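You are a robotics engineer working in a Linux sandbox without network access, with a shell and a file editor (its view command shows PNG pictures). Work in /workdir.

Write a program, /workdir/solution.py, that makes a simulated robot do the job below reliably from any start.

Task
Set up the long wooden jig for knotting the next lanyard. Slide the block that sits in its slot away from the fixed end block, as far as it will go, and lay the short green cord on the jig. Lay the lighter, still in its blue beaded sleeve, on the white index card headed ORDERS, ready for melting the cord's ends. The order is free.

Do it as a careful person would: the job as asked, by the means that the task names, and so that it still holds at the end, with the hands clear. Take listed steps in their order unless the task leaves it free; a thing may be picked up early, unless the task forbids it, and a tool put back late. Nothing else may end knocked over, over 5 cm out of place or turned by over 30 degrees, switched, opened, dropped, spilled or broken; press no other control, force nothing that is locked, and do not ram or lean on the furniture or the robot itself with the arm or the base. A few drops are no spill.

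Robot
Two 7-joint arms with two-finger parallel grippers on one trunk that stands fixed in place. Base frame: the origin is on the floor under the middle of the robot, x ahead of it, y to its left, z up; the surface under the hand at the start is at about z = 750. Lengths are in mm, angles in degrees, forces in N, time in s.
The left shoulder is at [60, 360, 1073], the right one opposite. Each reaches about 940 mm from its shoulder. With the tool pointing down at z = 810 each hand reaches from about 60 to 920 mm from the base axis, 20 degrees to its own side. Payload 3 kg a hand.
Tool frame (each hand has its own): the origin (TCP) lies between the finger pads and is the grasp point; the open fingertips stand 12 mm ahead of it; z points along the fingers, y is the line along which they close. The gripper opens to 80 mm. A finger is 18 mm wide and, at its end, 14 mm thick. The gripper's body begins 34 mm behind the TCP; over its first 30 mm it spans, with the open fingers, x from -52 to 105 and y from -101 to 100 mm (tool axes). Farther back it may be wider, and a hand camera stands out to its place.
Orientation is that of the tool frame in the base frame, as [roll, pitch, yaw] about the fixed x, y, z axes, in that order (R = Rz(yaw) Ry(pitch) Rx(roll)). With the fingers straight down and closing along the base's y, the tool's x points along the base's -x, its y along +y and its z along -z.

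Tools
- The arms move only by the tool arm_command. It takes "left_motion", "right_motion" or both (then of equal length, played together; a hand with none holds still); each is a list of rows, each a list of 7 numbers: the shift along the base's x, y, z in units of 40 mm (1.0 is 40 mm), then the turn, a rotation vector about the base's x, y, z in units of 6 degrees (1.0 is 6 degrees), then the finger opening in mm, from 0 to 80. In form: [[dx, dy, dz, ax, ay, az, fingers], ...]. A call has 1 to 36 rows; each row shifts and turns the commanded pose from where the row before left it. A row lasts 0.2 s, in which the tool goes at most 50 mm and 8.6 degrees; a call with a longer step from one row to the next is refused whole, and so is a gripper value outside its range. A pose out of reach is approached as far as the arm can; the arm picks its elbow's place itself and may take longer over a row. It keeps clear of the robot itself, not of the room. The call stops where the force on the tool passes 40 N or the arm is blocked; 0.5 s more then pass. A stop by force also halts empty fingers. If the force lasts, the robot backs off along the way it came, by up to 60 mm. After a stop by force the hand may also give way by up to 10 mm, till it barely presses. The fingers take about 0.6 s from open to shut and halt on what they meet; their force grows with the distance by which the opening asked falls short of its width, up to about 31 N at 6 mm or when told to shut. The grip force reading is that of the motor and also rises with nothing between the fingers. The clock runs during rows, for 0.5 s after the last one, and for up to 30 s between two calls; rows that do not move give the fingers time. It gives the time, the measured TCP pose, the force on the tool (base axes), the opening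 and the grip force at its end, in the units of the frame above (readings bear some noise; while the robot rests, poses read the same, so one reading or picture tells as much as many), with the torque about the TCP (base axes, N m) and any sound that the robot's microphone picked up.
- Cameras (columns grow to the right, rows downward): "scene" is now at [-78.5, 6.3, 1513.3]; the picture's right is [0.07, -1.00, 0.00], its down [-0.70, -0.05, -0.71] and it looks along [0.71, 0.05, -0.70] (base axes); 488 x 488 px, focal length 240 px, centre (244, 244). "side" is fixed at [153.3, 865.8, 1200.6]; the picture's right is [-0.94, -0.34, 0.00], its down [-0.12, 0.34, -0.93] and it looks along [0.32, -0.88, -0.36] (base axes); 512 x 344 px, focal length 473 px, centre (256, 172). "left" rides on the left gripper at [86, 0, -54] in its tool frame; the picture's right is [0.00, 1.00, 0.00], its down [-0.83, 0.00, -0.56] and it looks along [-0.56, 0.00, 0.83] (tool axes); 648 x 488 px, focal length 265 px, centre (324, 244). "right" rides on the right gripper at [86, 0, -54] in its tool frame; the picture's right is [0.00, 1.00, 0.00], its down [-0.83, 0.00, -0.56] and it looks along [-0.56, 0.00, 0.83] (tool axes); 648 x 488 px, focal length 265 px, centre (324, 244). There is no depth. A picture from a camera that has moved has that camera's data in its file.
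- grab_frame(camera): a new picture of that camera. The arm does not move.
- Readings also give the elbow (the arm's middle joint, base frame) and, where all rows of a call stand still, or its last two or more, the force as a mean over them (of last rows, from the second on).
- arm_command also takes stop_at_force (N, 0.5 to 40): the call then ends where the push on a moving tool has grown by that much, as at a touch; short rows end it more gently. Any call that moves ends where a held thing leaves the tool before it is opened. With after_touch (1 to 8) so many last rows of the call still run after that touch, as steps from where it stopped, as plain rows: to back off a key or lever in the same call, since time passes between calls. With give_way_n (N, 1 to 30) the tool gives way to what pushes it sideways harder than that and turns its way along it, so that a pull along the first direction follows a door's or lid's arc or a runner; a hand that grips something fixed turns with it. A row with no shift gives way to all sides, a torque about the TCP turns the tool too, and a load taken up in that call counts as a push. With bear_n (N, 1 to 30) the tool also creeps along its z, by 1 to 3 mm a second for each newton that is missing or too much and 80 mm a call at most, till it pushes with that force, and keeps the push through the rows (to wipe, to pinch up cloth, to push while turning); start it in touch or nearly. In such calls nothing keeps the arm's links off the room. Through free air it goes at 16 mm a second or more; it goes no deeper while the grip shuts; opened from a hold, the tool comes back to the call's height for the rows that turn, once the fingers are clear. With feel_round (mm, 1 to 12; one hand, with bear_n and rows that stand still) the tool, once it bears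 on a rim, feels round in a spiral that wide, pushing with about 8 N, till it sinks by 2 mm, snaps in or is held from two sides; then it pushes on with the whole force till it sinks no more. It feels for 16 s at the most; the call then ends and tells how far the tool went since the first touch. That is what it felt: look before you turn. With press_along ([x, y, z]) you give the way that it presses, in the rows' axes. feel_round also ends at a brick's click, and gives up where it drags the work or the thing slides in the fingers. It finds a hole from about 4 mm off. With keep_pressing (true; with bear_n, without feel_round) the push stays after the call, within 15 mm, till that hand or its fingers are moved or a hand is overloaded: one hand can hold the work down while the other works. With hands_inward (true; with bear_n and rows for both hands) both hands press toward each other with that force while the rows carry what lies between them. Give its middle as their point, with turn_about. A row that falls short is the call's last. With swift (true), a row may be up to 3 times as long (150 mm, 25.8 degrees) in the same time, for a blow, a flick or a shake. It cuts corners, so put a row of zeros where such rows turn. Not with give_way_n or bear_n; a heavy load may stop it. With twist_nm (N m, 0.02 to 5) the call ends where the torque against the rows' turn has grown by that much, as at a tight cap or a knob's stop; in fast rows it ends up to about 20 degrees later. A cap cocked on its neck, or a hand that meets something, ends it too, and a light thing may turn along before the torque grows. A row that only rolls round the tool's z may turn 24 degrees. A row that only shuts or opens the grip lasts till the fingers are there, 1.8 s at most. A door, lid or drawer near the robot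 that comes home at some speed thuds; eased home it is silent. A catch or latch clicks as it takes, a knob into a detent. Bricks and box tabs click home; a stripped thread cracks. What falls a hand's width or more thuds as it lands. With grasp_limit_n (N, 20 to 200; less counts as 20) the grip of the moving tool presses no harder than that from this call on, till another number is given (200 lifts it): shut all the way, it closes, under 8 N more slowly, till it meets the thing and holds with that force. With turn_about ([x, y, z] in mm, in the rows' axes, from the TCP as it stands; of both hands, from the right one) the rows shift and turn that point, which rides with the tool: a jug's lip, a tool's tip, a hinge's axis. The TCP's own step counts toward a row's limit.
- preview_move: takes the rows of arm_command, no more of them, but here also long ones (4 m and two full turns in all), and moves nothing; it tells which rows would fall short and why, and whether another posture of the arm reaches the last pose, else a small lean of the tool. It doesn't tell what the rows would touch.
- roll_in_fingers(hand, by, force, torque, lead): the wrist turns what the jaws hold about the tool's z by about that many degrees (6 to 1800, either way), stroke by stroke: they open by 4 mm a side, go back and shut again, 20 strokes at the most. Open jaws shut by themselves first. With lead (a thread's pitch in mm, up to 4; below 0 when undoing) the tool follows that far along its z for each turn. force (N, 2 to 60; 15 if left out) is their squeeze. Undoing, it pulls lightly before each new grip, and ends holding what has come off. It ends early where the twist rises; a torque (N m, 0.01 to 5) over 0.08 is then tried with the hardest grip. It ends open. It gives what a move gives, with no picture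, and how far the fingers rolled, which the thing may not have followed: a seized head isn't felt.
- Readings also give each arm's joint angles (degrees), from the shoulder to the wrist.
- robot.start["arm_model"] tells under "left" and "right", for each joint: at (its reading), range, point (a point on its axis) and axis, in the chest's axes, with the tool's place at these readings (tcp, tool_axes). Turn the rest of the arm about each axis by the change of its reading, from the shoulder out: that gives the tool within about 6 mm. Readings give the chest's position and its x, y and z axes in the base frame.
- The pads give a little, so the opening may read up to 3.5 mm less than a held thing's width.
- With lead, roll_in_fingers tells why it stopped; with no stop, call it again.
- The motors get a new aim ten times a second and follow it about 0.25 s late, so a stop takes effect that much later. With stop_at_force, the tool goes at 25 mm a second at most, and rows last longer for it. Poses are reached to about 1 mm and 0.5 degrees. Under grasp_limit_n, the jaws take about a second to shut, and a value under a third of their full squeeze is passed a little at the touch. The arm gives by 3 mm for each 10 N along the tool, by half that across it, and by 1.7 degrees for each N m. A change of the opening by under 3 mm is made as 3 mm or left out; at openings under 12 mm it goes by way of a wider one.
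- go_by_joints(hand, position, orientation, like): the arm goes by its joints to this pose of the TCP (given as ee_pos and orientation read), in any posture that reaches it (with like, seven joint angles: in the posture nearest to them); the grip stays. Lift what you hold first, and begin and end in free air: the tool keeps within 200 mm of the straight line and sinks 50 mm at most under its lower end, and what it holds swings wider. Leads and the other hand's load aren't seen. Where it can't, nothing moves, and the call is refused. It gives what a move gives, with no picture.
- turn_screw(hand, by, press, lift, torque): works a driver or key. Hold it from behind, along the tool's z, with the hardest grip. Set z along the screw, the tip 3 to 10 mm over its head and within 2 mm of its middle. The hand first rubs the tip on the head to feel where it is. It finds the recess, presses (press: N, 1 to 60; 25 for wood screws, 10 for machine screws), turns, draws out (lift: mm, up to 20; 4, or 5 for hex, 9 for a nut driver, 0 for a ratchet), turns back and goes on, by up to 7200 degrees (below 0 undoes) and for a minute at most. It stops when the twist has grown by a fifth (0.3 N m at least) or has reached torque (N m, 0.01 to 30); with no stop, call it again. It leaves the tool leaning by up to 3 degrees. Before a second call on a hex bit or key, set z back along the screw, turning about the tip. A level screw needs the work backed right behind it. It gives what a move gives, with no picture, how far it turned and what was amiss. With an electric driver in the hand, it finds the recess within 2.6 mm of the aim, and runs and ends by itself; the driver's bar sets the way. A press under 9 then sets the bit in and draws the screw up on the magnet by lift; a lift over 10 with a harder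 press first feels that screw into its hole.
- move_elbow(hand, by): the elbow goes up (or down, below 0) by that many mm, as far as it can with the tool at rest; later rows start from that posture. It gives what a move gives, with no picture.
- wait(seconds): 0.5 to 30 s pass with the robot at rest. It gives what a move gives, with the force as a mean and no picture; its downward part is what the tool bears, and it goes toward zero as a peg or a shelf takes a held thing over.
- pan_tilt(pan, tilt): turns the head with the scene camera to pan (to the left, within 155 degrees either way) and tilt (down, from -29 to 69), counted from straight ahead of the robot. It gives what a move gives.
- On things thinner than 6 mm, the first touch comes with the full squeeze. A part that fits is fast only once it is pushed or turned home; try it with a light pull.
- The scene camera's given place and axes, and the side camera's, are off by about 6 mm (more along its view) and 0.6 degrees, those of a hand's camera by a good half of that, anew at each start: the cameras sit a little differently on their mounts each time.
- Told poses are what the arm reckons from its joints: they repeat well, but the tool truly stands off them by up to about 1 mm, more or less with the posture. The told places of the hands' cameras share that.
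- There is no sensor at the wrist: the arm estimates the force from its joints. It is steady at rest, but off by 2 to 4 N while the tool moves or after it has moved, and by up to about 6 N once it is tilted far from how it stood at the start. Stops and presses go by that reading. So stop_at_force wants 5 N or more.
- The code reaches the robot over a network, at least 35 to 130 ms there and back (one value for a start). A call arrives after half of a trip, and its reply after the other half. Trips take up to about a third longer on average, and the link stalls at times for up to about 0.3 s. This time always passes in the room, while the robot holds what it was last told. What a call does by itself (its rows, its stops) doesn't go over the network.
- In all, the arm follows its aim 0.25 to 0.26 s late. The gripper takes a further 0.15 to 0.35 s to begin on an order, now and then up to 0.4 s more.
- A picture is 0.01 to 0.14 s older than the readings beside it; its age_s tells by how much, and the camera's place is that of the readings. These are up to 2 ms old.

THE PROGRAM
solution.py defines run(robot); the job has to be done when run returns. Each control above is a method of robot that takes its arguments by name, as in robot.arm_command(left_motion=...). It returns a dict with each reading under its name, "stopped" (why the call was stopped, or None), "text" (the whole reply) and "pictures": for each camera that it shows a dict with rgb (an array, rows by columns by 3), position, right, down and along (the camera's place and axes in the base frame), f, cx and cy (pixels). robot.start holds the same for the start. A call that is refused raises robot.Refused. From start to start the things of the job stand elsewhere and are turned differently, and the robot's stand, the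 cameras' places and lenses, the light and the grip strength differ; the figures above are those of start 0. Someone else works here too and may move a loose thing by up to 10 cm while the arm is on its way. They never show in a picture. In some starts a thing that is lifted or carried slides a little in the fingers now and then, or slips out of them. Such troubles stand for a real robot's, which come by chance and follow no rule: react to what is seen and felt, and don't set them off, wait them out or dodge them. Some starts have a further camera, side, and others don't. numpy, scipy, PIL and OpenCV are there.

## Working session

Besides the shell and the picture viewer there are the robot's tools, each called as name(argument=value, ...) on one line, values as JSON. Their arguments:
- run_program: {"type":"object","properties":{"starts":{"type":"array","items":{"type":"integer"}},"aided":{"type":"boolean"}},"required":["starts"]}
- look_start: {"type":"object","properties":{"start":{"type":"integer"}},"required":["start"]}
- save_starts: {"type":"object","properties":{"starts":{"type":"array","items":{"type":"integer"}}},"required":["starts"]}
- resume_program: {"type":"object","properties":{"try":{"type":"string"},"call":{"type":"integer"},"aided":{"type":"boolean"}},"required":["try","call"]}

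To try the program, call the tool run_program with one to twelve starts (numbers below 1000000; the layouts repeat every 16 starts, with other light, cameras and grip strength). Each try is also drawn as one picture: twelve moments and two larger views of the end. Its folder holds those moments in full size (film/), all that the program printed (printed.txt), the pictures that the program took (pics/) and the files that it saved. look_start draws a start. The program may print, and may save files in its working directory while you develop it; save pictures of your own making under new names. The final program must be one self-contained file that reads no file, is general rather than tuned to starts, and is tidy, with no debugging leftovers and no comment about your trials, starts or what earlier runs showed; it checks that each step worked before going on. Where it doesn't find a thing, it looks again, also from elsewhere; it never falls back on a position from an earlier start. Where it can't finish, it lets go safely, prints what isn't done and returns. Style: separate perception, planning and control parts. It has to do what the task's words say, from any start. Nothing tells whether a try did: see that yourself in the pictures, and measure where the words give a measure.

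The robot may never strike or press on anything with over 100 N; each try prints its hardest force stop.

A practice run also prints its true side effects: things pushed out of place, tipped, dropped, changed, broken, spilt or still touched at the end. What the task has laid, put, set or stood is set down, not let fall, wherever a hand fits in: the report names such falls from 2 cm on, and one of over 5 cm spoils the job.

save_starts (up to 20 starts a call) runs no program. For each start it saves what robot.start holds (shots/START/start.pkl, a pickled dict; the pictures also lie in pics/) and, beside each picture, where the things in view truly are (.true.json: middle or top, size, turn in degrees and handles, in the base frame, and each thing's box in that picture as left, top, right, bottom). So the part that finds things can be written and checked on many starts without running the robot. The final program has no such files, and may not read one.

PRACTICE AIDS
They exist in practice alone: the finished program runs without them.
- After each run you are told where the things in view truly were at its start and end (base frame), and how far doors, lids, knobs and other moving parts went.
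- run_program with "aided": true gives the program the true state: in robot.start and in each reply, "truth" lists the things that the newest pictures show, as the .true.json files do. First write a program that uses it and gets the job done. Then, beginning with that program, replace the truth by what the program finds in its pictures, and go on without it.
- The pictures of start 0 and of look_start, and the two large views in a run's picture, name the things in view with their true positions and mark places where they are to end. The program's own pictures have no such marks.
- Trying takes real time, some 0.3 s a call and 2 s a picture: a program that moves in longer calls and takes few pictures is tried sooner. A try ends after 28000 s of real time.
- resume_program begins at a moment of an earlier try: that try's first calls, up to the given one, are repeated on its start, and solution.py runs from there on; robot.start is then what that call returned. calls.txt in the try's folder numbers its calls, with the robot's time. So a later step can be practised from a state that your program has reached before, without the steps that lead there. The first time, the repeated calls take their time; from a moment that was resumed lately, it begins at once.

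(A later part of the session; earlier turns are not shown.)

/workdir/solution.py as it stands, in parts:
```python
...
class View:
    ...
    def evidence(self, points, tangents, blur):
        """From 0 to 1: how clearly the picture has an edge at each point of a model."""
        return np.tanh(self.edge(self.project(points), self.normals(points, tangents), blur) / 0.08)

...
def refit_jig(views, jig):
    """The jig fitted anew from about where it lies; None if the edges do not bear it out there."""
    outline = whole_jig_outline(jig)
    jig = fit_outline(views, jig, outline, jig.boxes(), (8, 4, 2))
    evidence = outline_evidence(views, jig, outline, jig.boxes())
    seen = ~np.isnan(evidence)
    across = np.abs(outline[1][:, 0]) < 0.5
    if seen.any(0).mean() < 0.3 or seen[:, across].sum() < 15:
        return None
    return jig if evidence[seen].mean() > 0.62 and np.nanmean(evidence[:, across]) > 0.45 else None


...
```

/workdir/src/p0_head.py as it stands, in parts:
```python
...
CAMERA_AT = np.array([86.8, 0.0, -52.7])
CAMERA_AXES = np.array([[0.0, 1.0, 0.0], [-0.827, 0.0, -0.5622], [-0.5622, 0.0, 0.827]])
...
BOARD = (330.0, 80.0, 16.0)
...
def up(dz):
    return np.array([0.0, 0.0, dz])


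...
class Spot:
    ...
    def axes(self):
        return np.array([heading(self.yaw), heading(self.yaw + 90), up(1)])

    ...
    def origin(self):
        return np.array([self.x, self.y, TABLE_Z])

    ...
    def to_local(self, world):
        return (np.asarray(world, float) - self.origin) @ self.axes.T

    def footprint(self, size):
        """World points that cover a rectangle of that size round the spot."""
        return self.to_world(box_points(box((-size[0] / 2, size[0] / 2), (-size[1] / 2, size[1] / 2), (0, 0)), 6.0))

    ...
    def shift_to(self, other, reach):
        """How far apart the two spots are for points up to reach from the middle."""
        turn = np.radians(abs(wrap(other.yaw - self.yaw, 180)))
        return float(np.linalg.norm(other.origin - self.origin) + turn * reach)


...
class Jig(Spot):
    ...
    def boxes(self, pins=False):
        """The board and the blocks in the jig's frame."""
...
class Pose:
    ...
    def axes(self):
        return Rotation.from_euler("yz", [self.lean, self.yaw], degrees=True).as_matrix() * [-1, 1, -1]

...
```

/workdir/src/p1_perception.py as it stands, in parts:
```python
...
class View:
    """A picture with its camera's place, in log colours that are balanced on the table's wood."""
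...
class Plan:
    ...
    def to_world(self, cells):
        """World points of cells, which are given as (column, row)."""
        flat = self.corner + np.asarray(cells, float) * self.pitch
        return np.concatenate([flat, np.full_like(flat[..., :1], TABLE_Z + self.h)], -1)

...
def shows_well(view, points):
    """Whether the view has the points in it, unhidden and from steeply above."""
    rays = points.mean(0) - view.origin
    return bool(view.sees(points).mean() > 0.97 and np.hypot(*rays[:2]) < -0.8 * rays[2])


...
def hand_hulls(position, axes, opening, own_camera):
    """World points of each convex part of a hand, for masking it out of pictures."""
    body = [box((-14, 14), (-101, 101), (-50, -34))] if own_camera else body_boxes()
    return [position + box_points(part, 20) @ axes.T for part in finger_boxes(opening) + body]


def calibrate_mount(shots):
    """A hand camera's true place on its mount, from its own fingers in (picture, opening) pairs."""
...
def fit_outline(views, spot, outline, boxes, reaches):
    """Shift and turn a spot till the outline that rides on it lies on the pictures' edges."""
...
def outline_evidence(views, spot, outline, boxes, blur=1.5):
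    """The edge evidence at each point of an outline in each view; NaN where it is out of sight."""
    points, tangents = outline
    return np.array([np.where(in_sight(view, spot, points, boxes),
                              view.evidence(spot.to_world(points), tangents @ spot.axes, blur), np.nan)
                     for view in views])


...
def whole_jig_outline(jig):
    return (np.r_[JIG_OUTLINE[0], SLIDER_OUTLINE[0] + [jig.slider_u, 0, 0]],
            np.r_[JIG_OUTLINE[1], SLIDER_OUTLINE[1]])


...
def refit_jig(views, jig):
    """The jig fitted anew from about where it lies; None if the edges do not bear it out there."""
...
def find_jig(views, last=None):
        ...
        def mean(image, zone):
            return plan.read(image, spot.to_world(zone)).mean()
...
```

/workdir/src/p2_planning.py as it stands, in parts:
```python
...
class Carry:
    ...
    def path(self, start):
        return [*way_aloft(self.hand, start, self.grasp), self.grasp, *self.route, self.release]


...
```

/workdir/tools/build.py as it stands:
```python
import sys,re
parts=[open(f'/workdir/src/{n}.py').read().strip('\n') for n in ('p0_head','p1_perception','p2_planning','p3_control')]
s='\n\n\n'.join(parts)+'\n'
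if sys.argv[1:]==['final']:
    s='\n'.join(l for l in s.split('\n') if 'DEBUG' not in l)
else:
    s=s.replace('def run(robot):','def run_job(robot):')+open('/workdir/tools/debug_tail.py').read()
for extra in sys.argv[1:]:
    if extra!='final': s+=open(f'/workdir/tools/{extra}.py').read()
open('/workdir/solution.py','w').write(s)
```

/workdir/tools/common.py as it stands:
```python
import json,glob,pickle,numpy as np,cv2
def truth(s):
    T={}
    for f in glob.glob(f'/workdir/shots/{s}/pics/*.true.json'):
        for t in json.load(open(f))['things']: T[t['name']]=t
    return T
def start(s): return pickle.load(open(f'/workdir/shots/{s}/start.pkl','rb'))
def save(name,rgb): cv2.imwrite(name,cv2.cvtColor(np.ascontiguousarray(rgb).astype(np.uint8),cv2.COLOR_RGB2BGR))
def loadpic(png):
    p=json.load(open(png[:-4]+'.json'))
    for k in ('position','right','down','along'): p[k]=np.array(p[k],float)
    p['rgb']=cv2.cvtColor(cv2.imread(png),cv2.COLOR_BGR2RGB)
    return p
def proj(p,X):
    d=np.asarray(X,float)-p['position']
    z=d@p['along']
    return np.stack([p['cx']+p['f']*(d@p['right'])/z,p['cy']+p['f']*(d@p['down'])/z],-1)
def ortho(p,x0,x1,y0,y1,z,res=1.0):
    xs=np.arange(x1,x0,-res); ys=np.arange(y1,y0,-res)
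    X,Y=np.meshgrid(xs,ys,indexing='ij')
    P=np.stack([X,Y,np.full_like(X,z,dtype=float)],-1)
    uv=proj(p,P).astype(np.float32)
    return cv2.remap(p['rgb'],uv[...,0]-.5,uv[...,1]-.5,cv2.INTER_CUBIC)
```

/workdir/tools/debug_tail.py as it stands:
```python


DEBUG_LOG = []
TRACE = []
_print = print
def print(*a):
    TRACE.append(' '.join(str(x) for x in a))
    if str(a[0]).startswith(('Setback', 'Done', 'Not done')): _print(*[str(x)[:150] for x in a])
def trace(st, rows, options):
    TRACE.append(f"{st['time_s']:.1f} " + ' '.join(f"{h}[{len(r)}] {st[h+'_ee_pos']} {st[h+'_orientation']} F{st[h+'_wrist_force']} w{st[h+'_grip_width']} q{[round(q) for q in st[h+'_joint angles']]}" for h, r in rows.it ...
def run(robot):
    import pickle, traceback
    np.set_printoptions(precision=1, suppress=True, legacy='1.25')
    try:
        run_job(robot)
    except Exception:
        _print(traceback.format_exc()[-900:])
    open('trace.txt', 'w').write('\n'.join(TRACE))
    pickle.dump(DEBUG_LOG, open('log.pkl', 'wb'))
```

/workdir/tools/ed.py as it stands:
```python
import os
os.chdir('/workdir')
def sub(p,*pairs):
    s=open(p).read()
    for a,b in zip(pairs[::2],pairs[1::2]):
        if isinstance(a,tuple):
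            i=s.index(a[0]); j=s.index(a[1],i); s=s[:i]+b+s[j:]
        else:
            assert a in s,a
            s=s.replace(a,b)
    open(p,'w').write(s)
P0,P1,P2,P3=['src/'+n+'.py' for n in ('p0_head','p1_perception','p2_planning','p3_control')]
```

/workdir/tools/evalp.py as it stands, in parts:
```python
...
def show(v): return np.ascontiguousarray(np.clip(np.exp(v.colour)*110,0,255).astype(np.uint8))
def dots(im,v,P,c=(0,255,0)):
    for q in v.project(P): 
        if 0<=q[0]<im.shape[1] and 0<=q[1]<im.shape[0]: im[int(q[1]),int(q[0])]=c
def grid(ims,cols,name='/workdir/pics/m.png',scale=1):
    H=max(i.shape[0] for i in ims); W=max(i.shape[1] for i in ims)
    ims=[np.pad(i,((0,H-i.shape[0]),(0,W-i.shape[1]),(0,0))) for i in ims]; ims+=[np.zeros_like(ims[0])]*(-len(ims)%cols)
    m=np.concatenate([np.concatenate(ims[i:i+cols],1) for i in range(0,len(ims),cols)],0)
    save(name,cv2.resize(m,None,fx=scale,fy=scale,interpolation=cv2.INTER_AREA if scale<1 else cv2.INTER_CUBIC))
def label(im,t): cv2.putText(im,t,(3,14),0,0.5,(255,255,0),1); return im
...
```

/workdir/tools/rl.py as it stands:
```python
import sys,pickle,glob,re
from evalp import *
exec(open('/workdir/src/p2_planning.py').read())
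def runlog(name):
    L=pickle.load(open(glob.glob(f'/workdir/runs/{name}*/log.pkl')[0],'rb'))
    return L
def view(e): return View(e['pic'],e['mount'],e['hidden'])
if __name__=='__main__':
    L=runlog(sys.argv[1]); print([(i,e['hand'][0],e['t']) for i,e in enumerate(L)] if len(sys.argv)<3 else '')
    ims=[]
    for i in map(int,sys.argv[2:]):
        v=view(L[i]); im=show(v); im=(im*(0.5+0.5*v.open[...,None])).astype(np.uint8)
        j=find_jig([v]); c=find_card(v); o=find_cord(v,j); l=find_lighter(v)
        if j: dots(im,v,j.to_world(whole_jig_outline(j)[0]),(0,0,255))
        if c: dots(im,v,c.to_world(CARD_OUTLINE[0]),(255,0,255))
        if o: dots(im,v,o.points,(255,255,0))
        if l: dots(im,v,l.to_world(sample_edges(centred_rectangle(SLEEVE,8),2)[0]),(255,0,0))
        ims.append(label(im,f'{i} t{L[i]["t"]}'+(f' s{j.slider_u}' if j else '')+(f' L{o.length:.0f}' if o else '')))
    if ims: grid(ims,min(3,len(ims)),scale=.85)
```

```bash
cd /workdir/tools; cat > t7.py <<'EOF'
from rl import *
import evalp
D='/workdir/runs/019_start329/pics/'
P={n:loadpic(D+n+'.png') for n in ('000_left','002_left','011_left','035_left','044_left','085_right','077_right','000_right','003_right','007_right','024_right')}
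M={'left':calibrate_mount([(P[n],80) for n in ('000_left','002_left','011_left')]),'right':calibrate_mount([(P[n],80) for n in ('000_right','003_right','007_right')])}
def vw(n,w):
    p=P[n]; told=np.array([p['right'],p['down'],p['along']]); axes=told.T@CAMERA_AXES; pos=p['position']-axes@CAMERA_AT
    return View(p,M[n[4:]],hand_hulls(pos,axes,w,True))
jig=find_jig([vw('024_right',80)]); print(jig)
evalp.DEBUG=True
ims=[]
for n in ('044_left','085_right'):
    v=vw(n,3.2); im=show(v); im=(im*(0.5+0.5*v.open[...,None])).astype(np.uint8)
    o=whole_jig_outline(jig); j=fit_outline([v],jig,o,jig.boxes(),(8,4,2)); print(j,j.shift_to(jig,165)); print(refit_jig([v],jig))
    e=outline_evidence([v],j,o,j.boxes())[0]
    dots(im,v,j.to_world(o[0][e>0.5]),(0,255,0)); dots(im,v,j.to_world(o[0][e<=0.5]),(255,0,0)); ims.append(label(im,n))
grid(ims,2,scale=1)
EOF
python3 t7.py
```

```text
Jig(x=np.float64(499.73975974230893), y=np.float64(13.633823242950399), yaw=np.float64(259.3154197251339), slider_u=112.5)
Jig(x=np.float64(498.9414637774898), y=np.float64(17.133466040198613), yaw=np.float64(259.17387749849587), slider_u=112.5) 3.9971493902956787
   jig ev 0.89 0.52 0.49
Jig(x=np.float64(498.9414637774898), y=np.float64(17.133466040198613), yaw=np.float64(259.17387749849587), slider_u=112.5)
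Jig(x=np.float64(499.462084809031), y=np.float64(12.59954847446988), yaw=np.float64(259.3884230734135), slider_u=112.5) 1.281134950086306
   jig ev 0.89 0.75 0.83
Jig(x=np.float64(499.462084809031), y=np.float64(12.59954847446988), yaw=np.float64(259.3884230734135), slider_u=112.5)
```

View /workdir/pics/m.png

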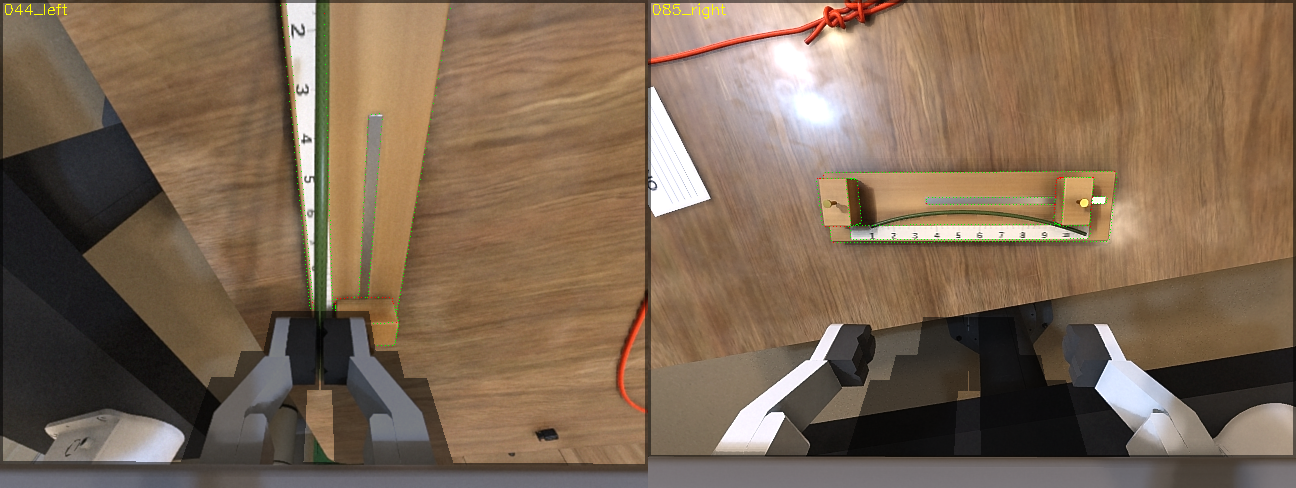

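```bash
cd /workdir/tools; cat > t8.py <<'EOF'
from rl import *
import os
from multiprocessing import Pool
def stats(v,jig):
    o=whole_jig_outline(jig); j=fit_outline([v],jig,o,jig.boxes(),(8,4,2)); e=outline_evidence([v],j,o,j.boxes()); seen=~np.isnan(e); ac=np.abs(o[1][:,0])<.5
    return np.array([e[seen].mean(),np.nanmean(e[:,ac]) if seen[:,ac].any() else 0,seen[:,ac].sum(),seen.mean(),j.shift_to(jig,165)])
def job(d):
    L=pickle.load(open(d+'/log.pkl','rb')); jig=None; out=[]
    for e in L[:14]:
        v=view(e); h=v.origin[2]-750
        pts=e['hidden'][0 if e['hand']=='left' else 11] if False else None
        if h>250:
            j=find_jig([v],jig)
            if j and shows_well(v,j.footprint(BOARD)+up(16)): jig=j
        elif jig and jig.slider_u>100 and v.open[330:370,315:333].mean()<.1 and abs(jig.to_local(v.origin)[1]+25)<15:
            s=stats(v,jig); out.append((s,[stats(v,replace(jig,**dict(zip('xy',jig.to_world([u,w,0])[:2])))) for u,w in((40,0),(-60,0),(30,15))],d[-12:]))
    return out
if __name__=='__main__':
    ds=sorted(os.path.dirname(f) for f in glob.glob('/workdir/runs/01[2-8]*/log.pkl'))
    R=[x for r in Pool(6).map(job,ds) for x in r]
    np.set_printoptions(precision=2,suppress=True,linewidth=200)
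    S=np.array([r[0] for r in R]); print(len(S))
    for k,n in enumerate(('ev','across','n','seen','shift')): print(n,np.percentile(S[:,k],[0,10,50,90,100]))
    for i in range(3):
        B=np.array([r[1][i] for r in R]); print('off',i,'ev',np.percentile(B[:,0],[0,50,100]),'ac',np.percentile(B[:,1],[0,50,90,100]),'shift',np.percentile(B[:,4],[0,50,100]))
EOF
timeout 550 python3 t8.py 2>&1 | tail -12
```

```text
27
ev [0.89 0.9  0.92 0.96 0.97]
across [0.52 0.57 0.7  0.83 0.88]
n [26.  34.6 46.  51.8 53. ]
seen [0.45 0.48 0.5  0.53 0.54]
shift [0.97 1.01 1.91 3.55 4.14]
off 0 ev [0.69 0.78 0.86] ac [0.02 0.14 0.26 0.37] shift [ 0.81  2.84 10.22]
off 1 ev [0.58 0.71 0.76] ac [0.08 0.3  0.37 0.39] shift [0.65 2.74 7.91]
off 2 ev [0.31 0.36 0.47] ac [0.05 0.23 0.35 0.48] shift [ 1.14  5.44 12.58]
```

```bash
cd /workdir/tools && cat > e1.py <<'EOF'
from ed import *
sub(P1,
'''    return jig if evidence[seen].mean() > 0.62 and np.nanmean(evidence[:, across]) > 0.45 else None
''','''    whole, ends = evidence[seen].mean(), np.nanmean(evidence[:, across])
    return jig if whole > 0.62 and ends > (0.28 if whole > 0.85 else 0.45) else None
''')
EOF
python3 e1.py; rm e1.py; cd ..; python3 tools/build.py final; awk 'length>120{print FILENAME":"FNR": "length}' solution.py; grep -c -i debug solution.py; grep -n -E "open\(|pickle|import " solution.py; md5sum solution.py; cp solution.py /tmp/final_020.py
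```

```text
0
10:from contextlib import suppress
11:from dataclasses import dataclass, replace
12:from functools import cached_property, lru_cache, partial
13:from itertools import islice, product
15:import cv2
16:import numpy as np
17:from scipy import ndimage, sparse
18:from scipy.optimize import least_squares
19:from scipy.sparse.csgraph import dijkstra
20:from scipy.spatial import Delaunay
21:from scipy.spatial.transform import Rotation
f4df9720ecf17b134b09981e42ab6a74  solution.py
```

run_program(starts=[1003,1106,1217,1335,1449,1556])

```text
start 1003: the program ran to its end; ended at 226 s after 98 calls; force stops 0; side effects: none; picture: runs/020_start1003/film.png
truly, at the start (base frame, mm): index card middle [632.0, 380.0, 751.0], turned -54.0 degrees; sliding block middle [487.0, -24.0, 780.0], slid to 0.0 (shut 0.0, open 102.0); paracord offcut middle [632.0, 99.0, 752.0]; bracelet jig middle [496.0, -36.0, 780.0], turned 93.0 degrees; shaker lid middle [777.0, 485.0, 831.0], turned -52.0 degrees; pepper dial middle [776.0, 486.0, 830.0], turned to 90.0 degrees (shut 0.0, open 90.0); shaker lid middle [806.0, 448.0, 831.0], turned -70.0 degrees; salt dial middle [807.0, 448.0, 830.0], turned to 0.0 degrees (shut 0.0, open 90.0); paracord middle [730.0, 403.0, 753.0]; pepper shaker middle [777.0, 485.0, 791.0], turned -52.0 degrees; salt shaker middle [806.0, 448.0, 791.0], turned -70.0 degrees; left sunglasses arm middle [846.0, 276.0, 773.0], turned to -0.0 degrees (shut 0.0, open 82.0); paracord middle [753.0, -65.0, 753.0]; candle lid middle [900.0, -150.0, 791.0], turned -90.0 degrees; black plunger middle [724.0, -422.0, 756.0], slid to -0.0 (shut 0.0, open 4.0); cord lock middle [735.0, -419.0, 756.0], turned -75.0 degrees
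truly, at the end (base frame, mm): lighter middle [634.0, 377.0, 761.0], turned 37.0 degrees; index card middle [632.0, 380.0, 751.0], turned -54.0 degrees; sliding block middle [463.0, 158.0, 780.0], slid to 101.4 (shut 0.0, open 102.0); paracord offcut middle [489.0, 54.0, 768.0]; bracelet jig middle [477.0, 44.0, 780.0], turned 93.0 degrees; beaded sleeve middle [631.0, 382.0, 761.0], turned 37.0 degrees; black plunger middle [724.0, -422.0, 756.0], slid to -0.0 (shut 0.0, open 4.0); paracord middle [730.0, 403.0, 753.0]; cord lock middle [735.0, -419.0, 756.0], turned -75.0 degrees; shaker lid middle [777.0, 485.0, 831.0], turned -52.0 degrees; pepper dial middle [776.0, 486.0, 830.0], turned to 90.0 degrees (shut 0.0, open 90.0); pepper shaker middle [777.0, 485.0, 791.0], turned -52.0 degrees; shaker lid middle [806.0, 448.0, 831.0], turned -70.0 degrees; salt dial middle [807.0, 448.0, 830.0], turned to 0.0 degrees (shut 0.0, open 90.0); salt shaker middle [806.0, 448.0, 791.0], turned -70.0 degrees
truly, parts that move: sliding block slides from 0 (shut) to 102 (open) mm: 0 at the start, 0 to 101.4 on the way, 101.4 at the end; pepper dial turns from 0 (shut) to 90 (open) degrees: 90 at the start, 90 to 90 on the way, 90 at the end; salt dial turns from 0 (shut) to 90 (open) degrees: 0 at the start, 0 to 0 on the way, 0 at the end; left sunglasses arm turns from 0 (shut) to 82 (open) degrees: -0 at the start, -0 to -0 on the way, -0 at the end; black plunger slides from 0 (shut) to 4 (open) mm: -0 at the start, -0 to -0 on the way, -0 at the end; right sunglasses arm turns from 0 (shut) to 90 (open) degrees: 0 at the start, 0 to 0 on the way, 0 at the end; gas lever slides from 0 (shut) to 3 (open) mm: -0 at the start, -0 to -0 on the way, -0 at the end; spark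 wheel turns from 0 (shut) to 360 (open) degrees: 0 at the start, 0 to 0 on the way, 0 at the end
Setback: the jig is no longer where it was seen
Done.

start 1106: the program ran to its end; ended at 235 s after 103 calls; force stops 0; side effects: none; picture: runs/020_start1106/film.png
truly, at the start (base frame, mm): index card middle [570.0, 343.0, 751.0], turned -136.0 degrees; sliding block middle [419.0, -91.0, 780.0], slid to 0.0 (shut 0.0, open 102.0); paracord offcut middle [582.0, -1.0, 752.0]; bracelet jig middle [418.0, -106.0, 780.0], turned 55.0 degrees; paracord middle [703.0, -165.0, 753.0]; paracord middle [680.0, 303.0, 753.0]; shaker lid middle [727.0, 385.0, 831.0], turned -52.0 degrees; shaker lid middle [756.0, 348.0, 831.0], turned -70.0 degrees; salt dial middle [757.0, 348.0, 830.0], turned to 0.0 degrees (shut 0.0, open 90.0); pepper shaker middle [727.0, 385.0, 791.0], turned -52.0 degrees; salt shaker middle [756.0, 348.0, 791.0], turned -70.0 degrees; candle lid middle [850.0, -250.0, 791.0], turned -90.0 degrees; beaded sleeve middle [775.0, -101.0, 758.0], turned 130.0 degrees; left sunglasses arm middle [796.0, 176.0, 773.0], turned to -0.0 degrees (shut 0.0, open 82.0); candle tin middle [850.0, -250.0, 771.0], turned -90.0 degrees; bead middle [850.0, -355.0, 755.0], turned -90.0 degrees
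truly, at the end (base frame, mm): lighter middle [575.0, 345.0, 761.0], turned 133.0 degrees; index card middle [570.0, 343.0, 751.0], turned -136.0 degrees; sliding block middle [487.0, -31.0, 780.0], slid to 101.6 (shut 0.0, open 102.0); paracord offcut middle [446.0, -128.0, 768.0]; bracelet jig middle [429.0, -130.0, 780.0], turned 56.0 degrees; beaded sleeve middle [571.0, 342.0, 761.0], turned 133.0 degrees; spark wheel middle [599.0, 372.0, 761.0], turned to 0.0 degrees (shut 0.0, open 360.0); shaker lid middle [727.0, 385.0, 831.0], turned -52.0 degrees; pepper dial middle [726.0, 386.0, 830.0], turned to 90.0 degrees (shut 0.0, open 90.0); black plunger middle [674.0, -522.0, 756.0], slid to -0.0 (shut 0.0, open 4.0); cord lock middle [685.0, -519.0, 756.0], turned -75.0 degrees; paracord middle [680.0, 303.0, 753.0]; pepper shaker middle [727.0, 385.0, 791.0], turned -52.0 degrees; shaker lid middle [756.0, 348.0, 831.0], turned -70.0 degrees; salt dial middle [757.0, 348.0, 830.0], turned to 0.0 degrees (shut 0.0, open 90.0); salt shaker middle [756.0, 348.0, 791.0], turned -70.0 degrees
truly, parts that move: sliding block slides from 0 (shut) to 102 (open) mm: 0 at the start, 0 to 101.6 on the way, 101.6 at the end; salt dial turns from 0 (shut) to 90 (open) degrees: 0 at the start, 0 to 0 on the way, 0 at the end; left sunglasses arm turns from 0 (shut) to 82 (open) degrees: -0 at the start, -0 to -0 on the way, -0 at the end; right sunglasses arm turns from 0 (shut) to 90 (open) degrees: 0 at the start, 0 to 0 on the way, 0 at the end; pepper dial turns from 0 (shut) to 90 (open) degrees: 90 at the start, 90 to 90 on the way, 90 at the end; spark wheel turns from 0 (shut) to 360 (open) degrees: 0 at the start, 0 to 0 on the way, 0 at the end; gas lever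 slides from 0 (shut) to 3 (open) mm: -0 at the start, -0 to -0 on the way, -0 at the end; black plunger slides from 0 (shut) to 4 (open) mm: -0 at the start, -0 to -0 on the way, -0 at the end
Setback: the jig is no longer where it was seen
Done.

start 1217: the program ran to its end; ended at 205 s after 88 calls; force stops 0; side effects: none; picture: runs/020_start1217/film.png
truly, at the start (base frame, mm): lighter middle [829.0, -47.0, 758.0], turned 130.0 degrees; index card middle [651.0, 296.0, 751.0], turned -81.0 degrees; sliding block middle [481.0, 36.0, 780.0], slid to 0.0 (shut 0.0, open 102.0); paracord offcut middle [632.0, 49.0, 752.0]; bracelet jig middle [487.0, 23.0, 780.0], turned 82.0 degrees; shaker lid middle [777.0, 435.0, 831.0], turned -52.0 degrees; pepper dial middle [776.0, 436.0, 830.0], turned to 90.0 degrees (shut 0.0, open 90.0); paracord middle [730.0, 353.0, 753.0]; shaker lid middle [806.0, 398.0, 831.0], turned -70.0 degrees; salt dial middle [807.0, 398.0, 830.0], turned to 0.0 degrees (shut 0.0, open 90.0); pepper shaker middle [777.0, 435.0, 791.0], turned -52.0 degrees; salt shaker middle [806.0, 398.0, 791.0], turned -70.0 degrees; paracord middle [753.0, -115.0, 753.0]; left sunglasses arm middle [846.0, 226.0, 773.0], turned to -0.0 degrees (shut 0.0, open 82.0); beaded sleeve middle [825.0, -51.0, 758.0], turned 130.0 degrees; paracord offcut middle [666.0, 726.0, 752.0]
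truly, at the end (base frame, mm): lighter middle [650.0, 301.0, 761.0], turned -170.0 degrees; index card middle [651.0, 296.0, 751.0], turned -81.0 degrees; sliding block middle [494.0, 142.0, 780.0], slid to 101.6 (shut 0.0, open 102.0); paracord offcut middle [501.0, 35.0, 768.0]; bracelet jig middle [487.0, 28.0, 780.0], turned 83.0 degrees; spark wheel middle [640.0, 336.0, 761.0], turned to 0.0 degrees (shut 0.0, open 360.0); beaded sleeve middle [650.0, 296.0, 761.0], turned -170.0 degrees; black plunger middle [724.0, -472.0, 756.0], slid to -0.0 (shut 0.0, open 4.0); shaker lid middle [777.0, 435.0, 831.0], turned -52.0 degrees; pepper dial middle [776.0, 436.0, 830.0], turned to 90.0 degrees (shut 0.0, open 90.0); cord lock middle [735.0, -469.0, 756.0], turned -75.0 degrees; paracord middle [730.0, 353.0, 753.0]; pepper shaker middle [777.0, 435.0, 791.0], turned -52.0 degrees; shaker lid middle [806.0, 398.0, 831.0], turned -70.0 degrees; salt dial middle [807.0, 398.0, 830.0], turned to 0.0 degrees (shut 0.0, open 90.0); salt shaker middle [806.0, 398.0, 791.0], turned -70.0 degrees
truly, parts that move: sliding block slides from 0 (shut) to 102 (open) mm: 0 at the start, 0 to 101.6 on the way, 101.6 at the end; pepper dial turns from 0 (shut) to 90 (open) degrees: 90 at the start, 90 to 90 on the way, 90 at the end; salt dial turns from 0 (shut) to 90 (open) degrees: 0 at the start, 0 to 0 on the way, 0 at the end; left sunglasses arm turns from 0 (shut) to 82 (open) degrees: -0 at the start, -0 to -0 on the way, -0 at the end; right sunglasses arm turns from 0 (shut) to 90 (open) degrees: 0 at the start, 0 to 0 on the way, 0 at the end; gas lever slides from 0 (shut) to 3 (open) mm: -0 at the start, -0 to -0 on the way, -0 at the end; spark wheel turns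 from 0 (shut) to 360 (open) degrees: 0 at the start, 0 to 0 on the way, 0 at the end; black plunger slides from 0 (shut) to 4 (open) mm: -0 at the start, -0 to -0 on the way, -0 at the end
Done.

start 1335: the program ran to its end; ended at 230 s after 98 calls; force stops 0; side effects: none; picture: runs/020_start1335/film.png
truly, at the start (base frame, mm): lighter middle [729.0, -147.0, 758.0], turned 130.0 degrees; index card middle [524.0, 294.0, 751.0], turned 6.0 degrees; sliding block middle [296.0, -72.0, 780.0], slid to 0.0 (shut 0.0, open 102.0); paracord offcut middle [532.0, -51.0, 752.0]; bracelet jig middle [305.0, -84.0, 780.0], turned 95.0 degrees; shaker lid middle [677.0, 335.0, 831.0], turned -52.0 degrees; pepper dial middle [676.0, 336.0, 830.0], turned to 90.0 degrees (shut 0.0, open 90.0); shaker lid middle [706.0, 298.0, 831.0], turned -70.0 degrees; salt dial middle [707.0, 298.0, 830.0], turned to 0.0 degrees (shut 0.0, open 90.0); pepper shaker middle [677.0, 335.0, 791.0], turned -52.0 degrees; salt shaker middle [706.0, 298.0, 791.0], turned -70.0 degrees; paracord middle [630.0, 253.0, 753.0]; paracord middle [653.0, -215.0, 753.0]; beaded sleeve middle [725.0, -151.0, 758.0], turned 130.0 degrees; left sunglasses arm middle [746.0, 126.0, 773.0], turned to -0.0 degrees (shut 0.0, open 82.0); candle lid middle [800.0, -300.0, 791.0], turned -90.0 degrees
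truly, at the end (base frame, mm): lighter middle [530.0, 295.0, 761.0], turned 97.0 degrees; index card middle [524.0, 294.0, 751.0], turned 6.0 degrees; sliding block middle [285.0, 32.0, 780.0], slid to 101.6 (shut 0.0, open 102.0); paracord offcut middle [315.0, -71.0, 768.0]; bracelet jig middle [303.0, -81.0, 780.0], turned 95.0 degrees; beaded sleeve middle [524.0, 295.0, 761.0], turned 97.0 degrees; shaker lid middle [677.0, 335.0, 831.0], turned -52.0 degrees; pepper dial middle [676.0, 336.0, 830.0], turned to 90.0 degrees (shut 0.0, open 90.0); pepper shaker middle [677.0, 335.0, 791.0], turned -52.0 degrees; black plunger middle [624.0, -572.0, 756.0], slid to -0.0 (shut 0.0, open 4.0); paracord offcut middle [566.0, 626.0, 752.0]; cord lock middle [635.0, -569.0, 756.0], turned -75.0 degrees; shaker lid middle [706.0, 298.0, 831.0], turned -70.0 degrees; salt dial middle [707.0, 298.0, 830.0], turned to 0.0 degrees (shut 0.0, open 90.0); paracord middle [630.0, 253.0, 753.0]; salt shaker middle [706.0, 298.0, 791.0], turned -70.0 degrees
truly, parts that move: sliding block slides from 0 (shut) to 102 (open) mm: 0 at the start, 0 to 101.6 on the way, 101.6 at the end; pepper dial turns from 0 (shut) to 90 (open) degrees: 90 at the start, 90 to 90 on the way, 90 at the end; salt dial turns from 0 (shut) to 90 (open) degrees: 0 at the start, 0 to 0 on the way, 0 at the end; left sunglasses arm turns from 0 (shut) to 82 (open) degrees: -0 at the start, -0 to -0 on the way, -0 at the end; gas lever slides from 0 (shut) to 3 (open) mm: -0 at the start, -0 to -0 on the way, -0 at the end; spark wheel turns from 0 (shut) to 360 (open) degrees: 0 at the start, 0 to 0 on the way, -0 at the end; right sunglasses arm turns from 0 (shut) to 90 (open) degrees: 0 at the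 start, 0 to 0 on the way, 0 at the end; black plunger slides from 0 (shut) to 4 (open) mm: -0 at the start, -0 to -0 on the way, -0 at the end
Done.

start 1449: the program ran to its end; ended at 233 s after 95 calls; force stops 0; side effects: none; picture: runs/020_start1449/film.png
truly, at the start (base frame, mm): lighter middle [829.0, -47.0, 758.0], turned 130.0 degrees; index card middle [627.0, 362.0, 751.0], turned 6.0 degrees; sliding block middle [505.0, 6.0, 780.0], slid to 0.0 (shut 0.0, open 102.0); paracord offcut middle [632.0, 49.0, 752.0]; bracelet jig middle [500.0, 20.0, 780.0], turned -101.0 degrees; paracord middle [753.0, -115.0, 753.0]; paracord middle [730.0, 353.0, 753.0]; shaker lid middle [777.0, 435.0, 831.0], turned -52.0 degrees; pepper dial middle [776.0, 436.0, 830.0], turned to 90.0 degrees (shut 0.0, open 90.0); shaker lid middle [806.0, 398.0, 831.0], turned -70.0 degrees; candle lid middle [900.0, -200.0, 791.0], turned -90.0 degrees; beaded sleeve middle [825.0, -51.0, 758.0], turned 130.0 degrees; salt dial middle [807.0, 398.0, 830.0], turned to 0.0 degrees (shut 0.0, open 90.0); candle tin middle [900.0, -200.0, 771.0], turned -90.0 degrees; pepper shaker middle [777.0, 435.0, 791.0], turned -52.0 degrees; salt shaker middle [806.0, 398.0, 791.0], turned -70.0 degrees
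truly, at the end (base frame, mm): lighter middle [632.0, 367.0, 761.0], turned 97.0 degrees; index card middle [627.0, 362.0, 751.0], turned 6.0 degrees; sliding block middle [485.0, -99.0, 780.0], slid to 101.5 (shut 0.0, open 102.0); paracord offcut middle [486.0, 11.0, 768.0]; bracelet jig middle [499.0, 15.0, 780.0], turned -101.0 degrees; beaded sleeve middle [627.0, 366.0, 761.0], turned 97.0 degrees; black plunger middle [724.0, -472.0, 756.0], slid to -0.0 (shut 0.0, open 4.0); shaker lid middle [777.0, 435.0, 831.0], turned -52.0 degrees; pepper dial middle [776.0, 436.0, 830.0], turned to 90.0 degrees (shut 0.0, open 90.0); paracord middle [730.0, 353.0, 753.0]; cord lock middle [735.0, -469.0, 756.0], turned -75.0 degrees; pepper shaker middle [777.0, 435.0, 791.0], turned -52.0 degrees; shaker lid middle [806.0, 398.0, 831.0], turned -70.0 degrees; salt dial middle [807.0, 398.0, 830.0], turned to 0.0 degrees (shut 0.0, open 90.0); salt shaker middle [806.0, 398.0, 791.0], turned -70.0 degrees
truly, parts that move: sliding block slides from 0 (shut) to 102 (open) mm: 0 at the start, 0 to 101.5 on the way, 101.5 at the end; pepper dial turns from 0 (shut) to 90 (open) degrees: 90 at the start, 90 to 90 on the way, 90 at the end; salt dial turns from 0 (shut) to 90 (open) degrees: 0 at the start, 0 to 0 on the way, 0 at the end; left sunglasses arm turns from 0 (shut) to 82 (open) degrees: -0 at the start, -0 to -0 on the way, -0 at the end; right sunglasses arm turns from 0 (shut) to 90 (open) degrees: 0 at the start, 0 to 0 on the way, 0 at the end; gas lever slides from 0 (shut) to 3 (open) mm: -0 at the start, -0 to -0 on the way, -0 at the end; spark wheel turns from 0 (shut) to 360 (open) degrees: 0 at the start, 0 to 0 on the way, -0 at the end; black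 plunger slides from 0 (shut) to 4 (open) mm: -0 at the start, -0 to -0 on the way, -0 at the end
Done.

start 1556: the program ran to its end; ended at 200 s after 88 calls; force stops 0; side effects: none; picture: runs/020_start1556/film.png
truly, at the start (base frame, mm): index card middle [620.0, 309.0, 751.0], turned 122.0 degrees; sliding block middle [467.0, 8.0, 780.0], slid to 0.0 (shut 0.0, open 102.0); paracord offcut middle [632.0, -1.0, 752.0]; bracelet jig middle [479.0, 0.0, 780.0], turned 113.0 degrees; paracord middle [753.0, -165.0, 753.0]; beaded sleeve middle [825.0, -101.0, 758.0], turned 130.0 degrees; candle lid middle [900.0, -250.0, 791.0], turned -90.0 degrees; bottle cap middle [983.0, -17.0, 950.0], turned -110.0 degrees; candle tin middle [900.0, -250.0, 771.0], turned -90.0 degrees; right sunglasses arm middle [861.0, 56.0, 773.0], turned to 0.0 degrees (shut 0.0, open 90.0); sports drink bottle middle [983.0, -17.0, 852.0], turned -110.0 degrees; shaker lid middle [776.0, 386.0, 831.0], turned -52.0 degrees; pepper dial middle [776.0, 386.0, 830.0], turned to 90.0 degrees (shut 0.0, open 90.0); bottle cap middle [1002.0, 61.0, 950.0], turned -80.0 degrees; bead middle [900.0, -355.0, 755.0], turned -90.0 degrees; shaker lid middle [806.0, 348.0, 831.0], turned -70.0 degrees
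truly, at the end (base frame, mm): lighter middle [613.0, 309.0, 761.0], turned -147.0 degrees; index card middle [620.0, 309.0, 751.0], turned 122.0 degrees; sliding block middle [427.0, 106.0, 780.0], slid to 101.3 (shut 0.0, open 102.0); paracord offcut middle [486.0, 17.0, 768.0]; bracelet jig middle [478.0, 4.0, 780.0], turned 113.0 degrees; beaded sleeve middle [616.0, 305.0, 761.0], turned -147.0 degrees; shaker lid middle [776.0, 386.0, 831.0], turned -52.0 degrees; pepper dial middle [776.0, 386.0, 830.0], turned to 90.0 degrees (shut 0.0, open 90.0); black plunger middle [724.0, -521.0, 756.0], slid to -0.0 (shut 0.0, open 4.0); cord lock middle [735.0, -519.0, 756.0], turned -75.0 degrees; paracord middle [730.0, 303.0, 753.0]; pepper shaker middle [776.0, 386.0, 791.0], turned -52.0 degrees; shaker lid middle [806.0, 348.0, 831.0], turned -70.0 degrees; salt dial middle [807.0, 348.0, 830.0], turned to 0.0 degrees (shut 0.0, open 90.0); paracord offcut middle [666.0, 676.0, 752.0]; salt shaker middle [806.0, 348.0, 791.0], turned -70.0 degrees
truly, parts that move: sliding block slides from 0 (shut) to 102 (open) mm: 0 at the start, 0 to 101.3 on the way, 101.3 at the end; right sunglasses arm turns from 0 (shut) to 90 (open) degrees: 0 at the start, 0 to 0 on the way, 0 at the end; pepper dial turns from 0 (shut) to 90 (open) degrees: 90 at the start, 90 to 90 on the way, 90 at the end; salt dial turns from 0 (shut) to 90 (open) degrees: 0 at the start, 0 to 0 on the way, 0 at the end; left sunglasses arm turns from 0 (shut) to 82 (open) degrees: -0 at the start, -0 to -0 on the way, -0 at the end; spark wheel turns from 0 (shut) to 360 (open) degrees: 0 at the start, 0 to 0 on the way, -0 at the end; gas lever slides from 0 (shut) to 3 (open) mm: -0 at the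 start, -0 to -0 on the way, -0 at the end; black plunger slides from 0 (shut) to 4 (open) mm: -0 at the start, -0 to -0 on the way, -0 at the end
Done.
```

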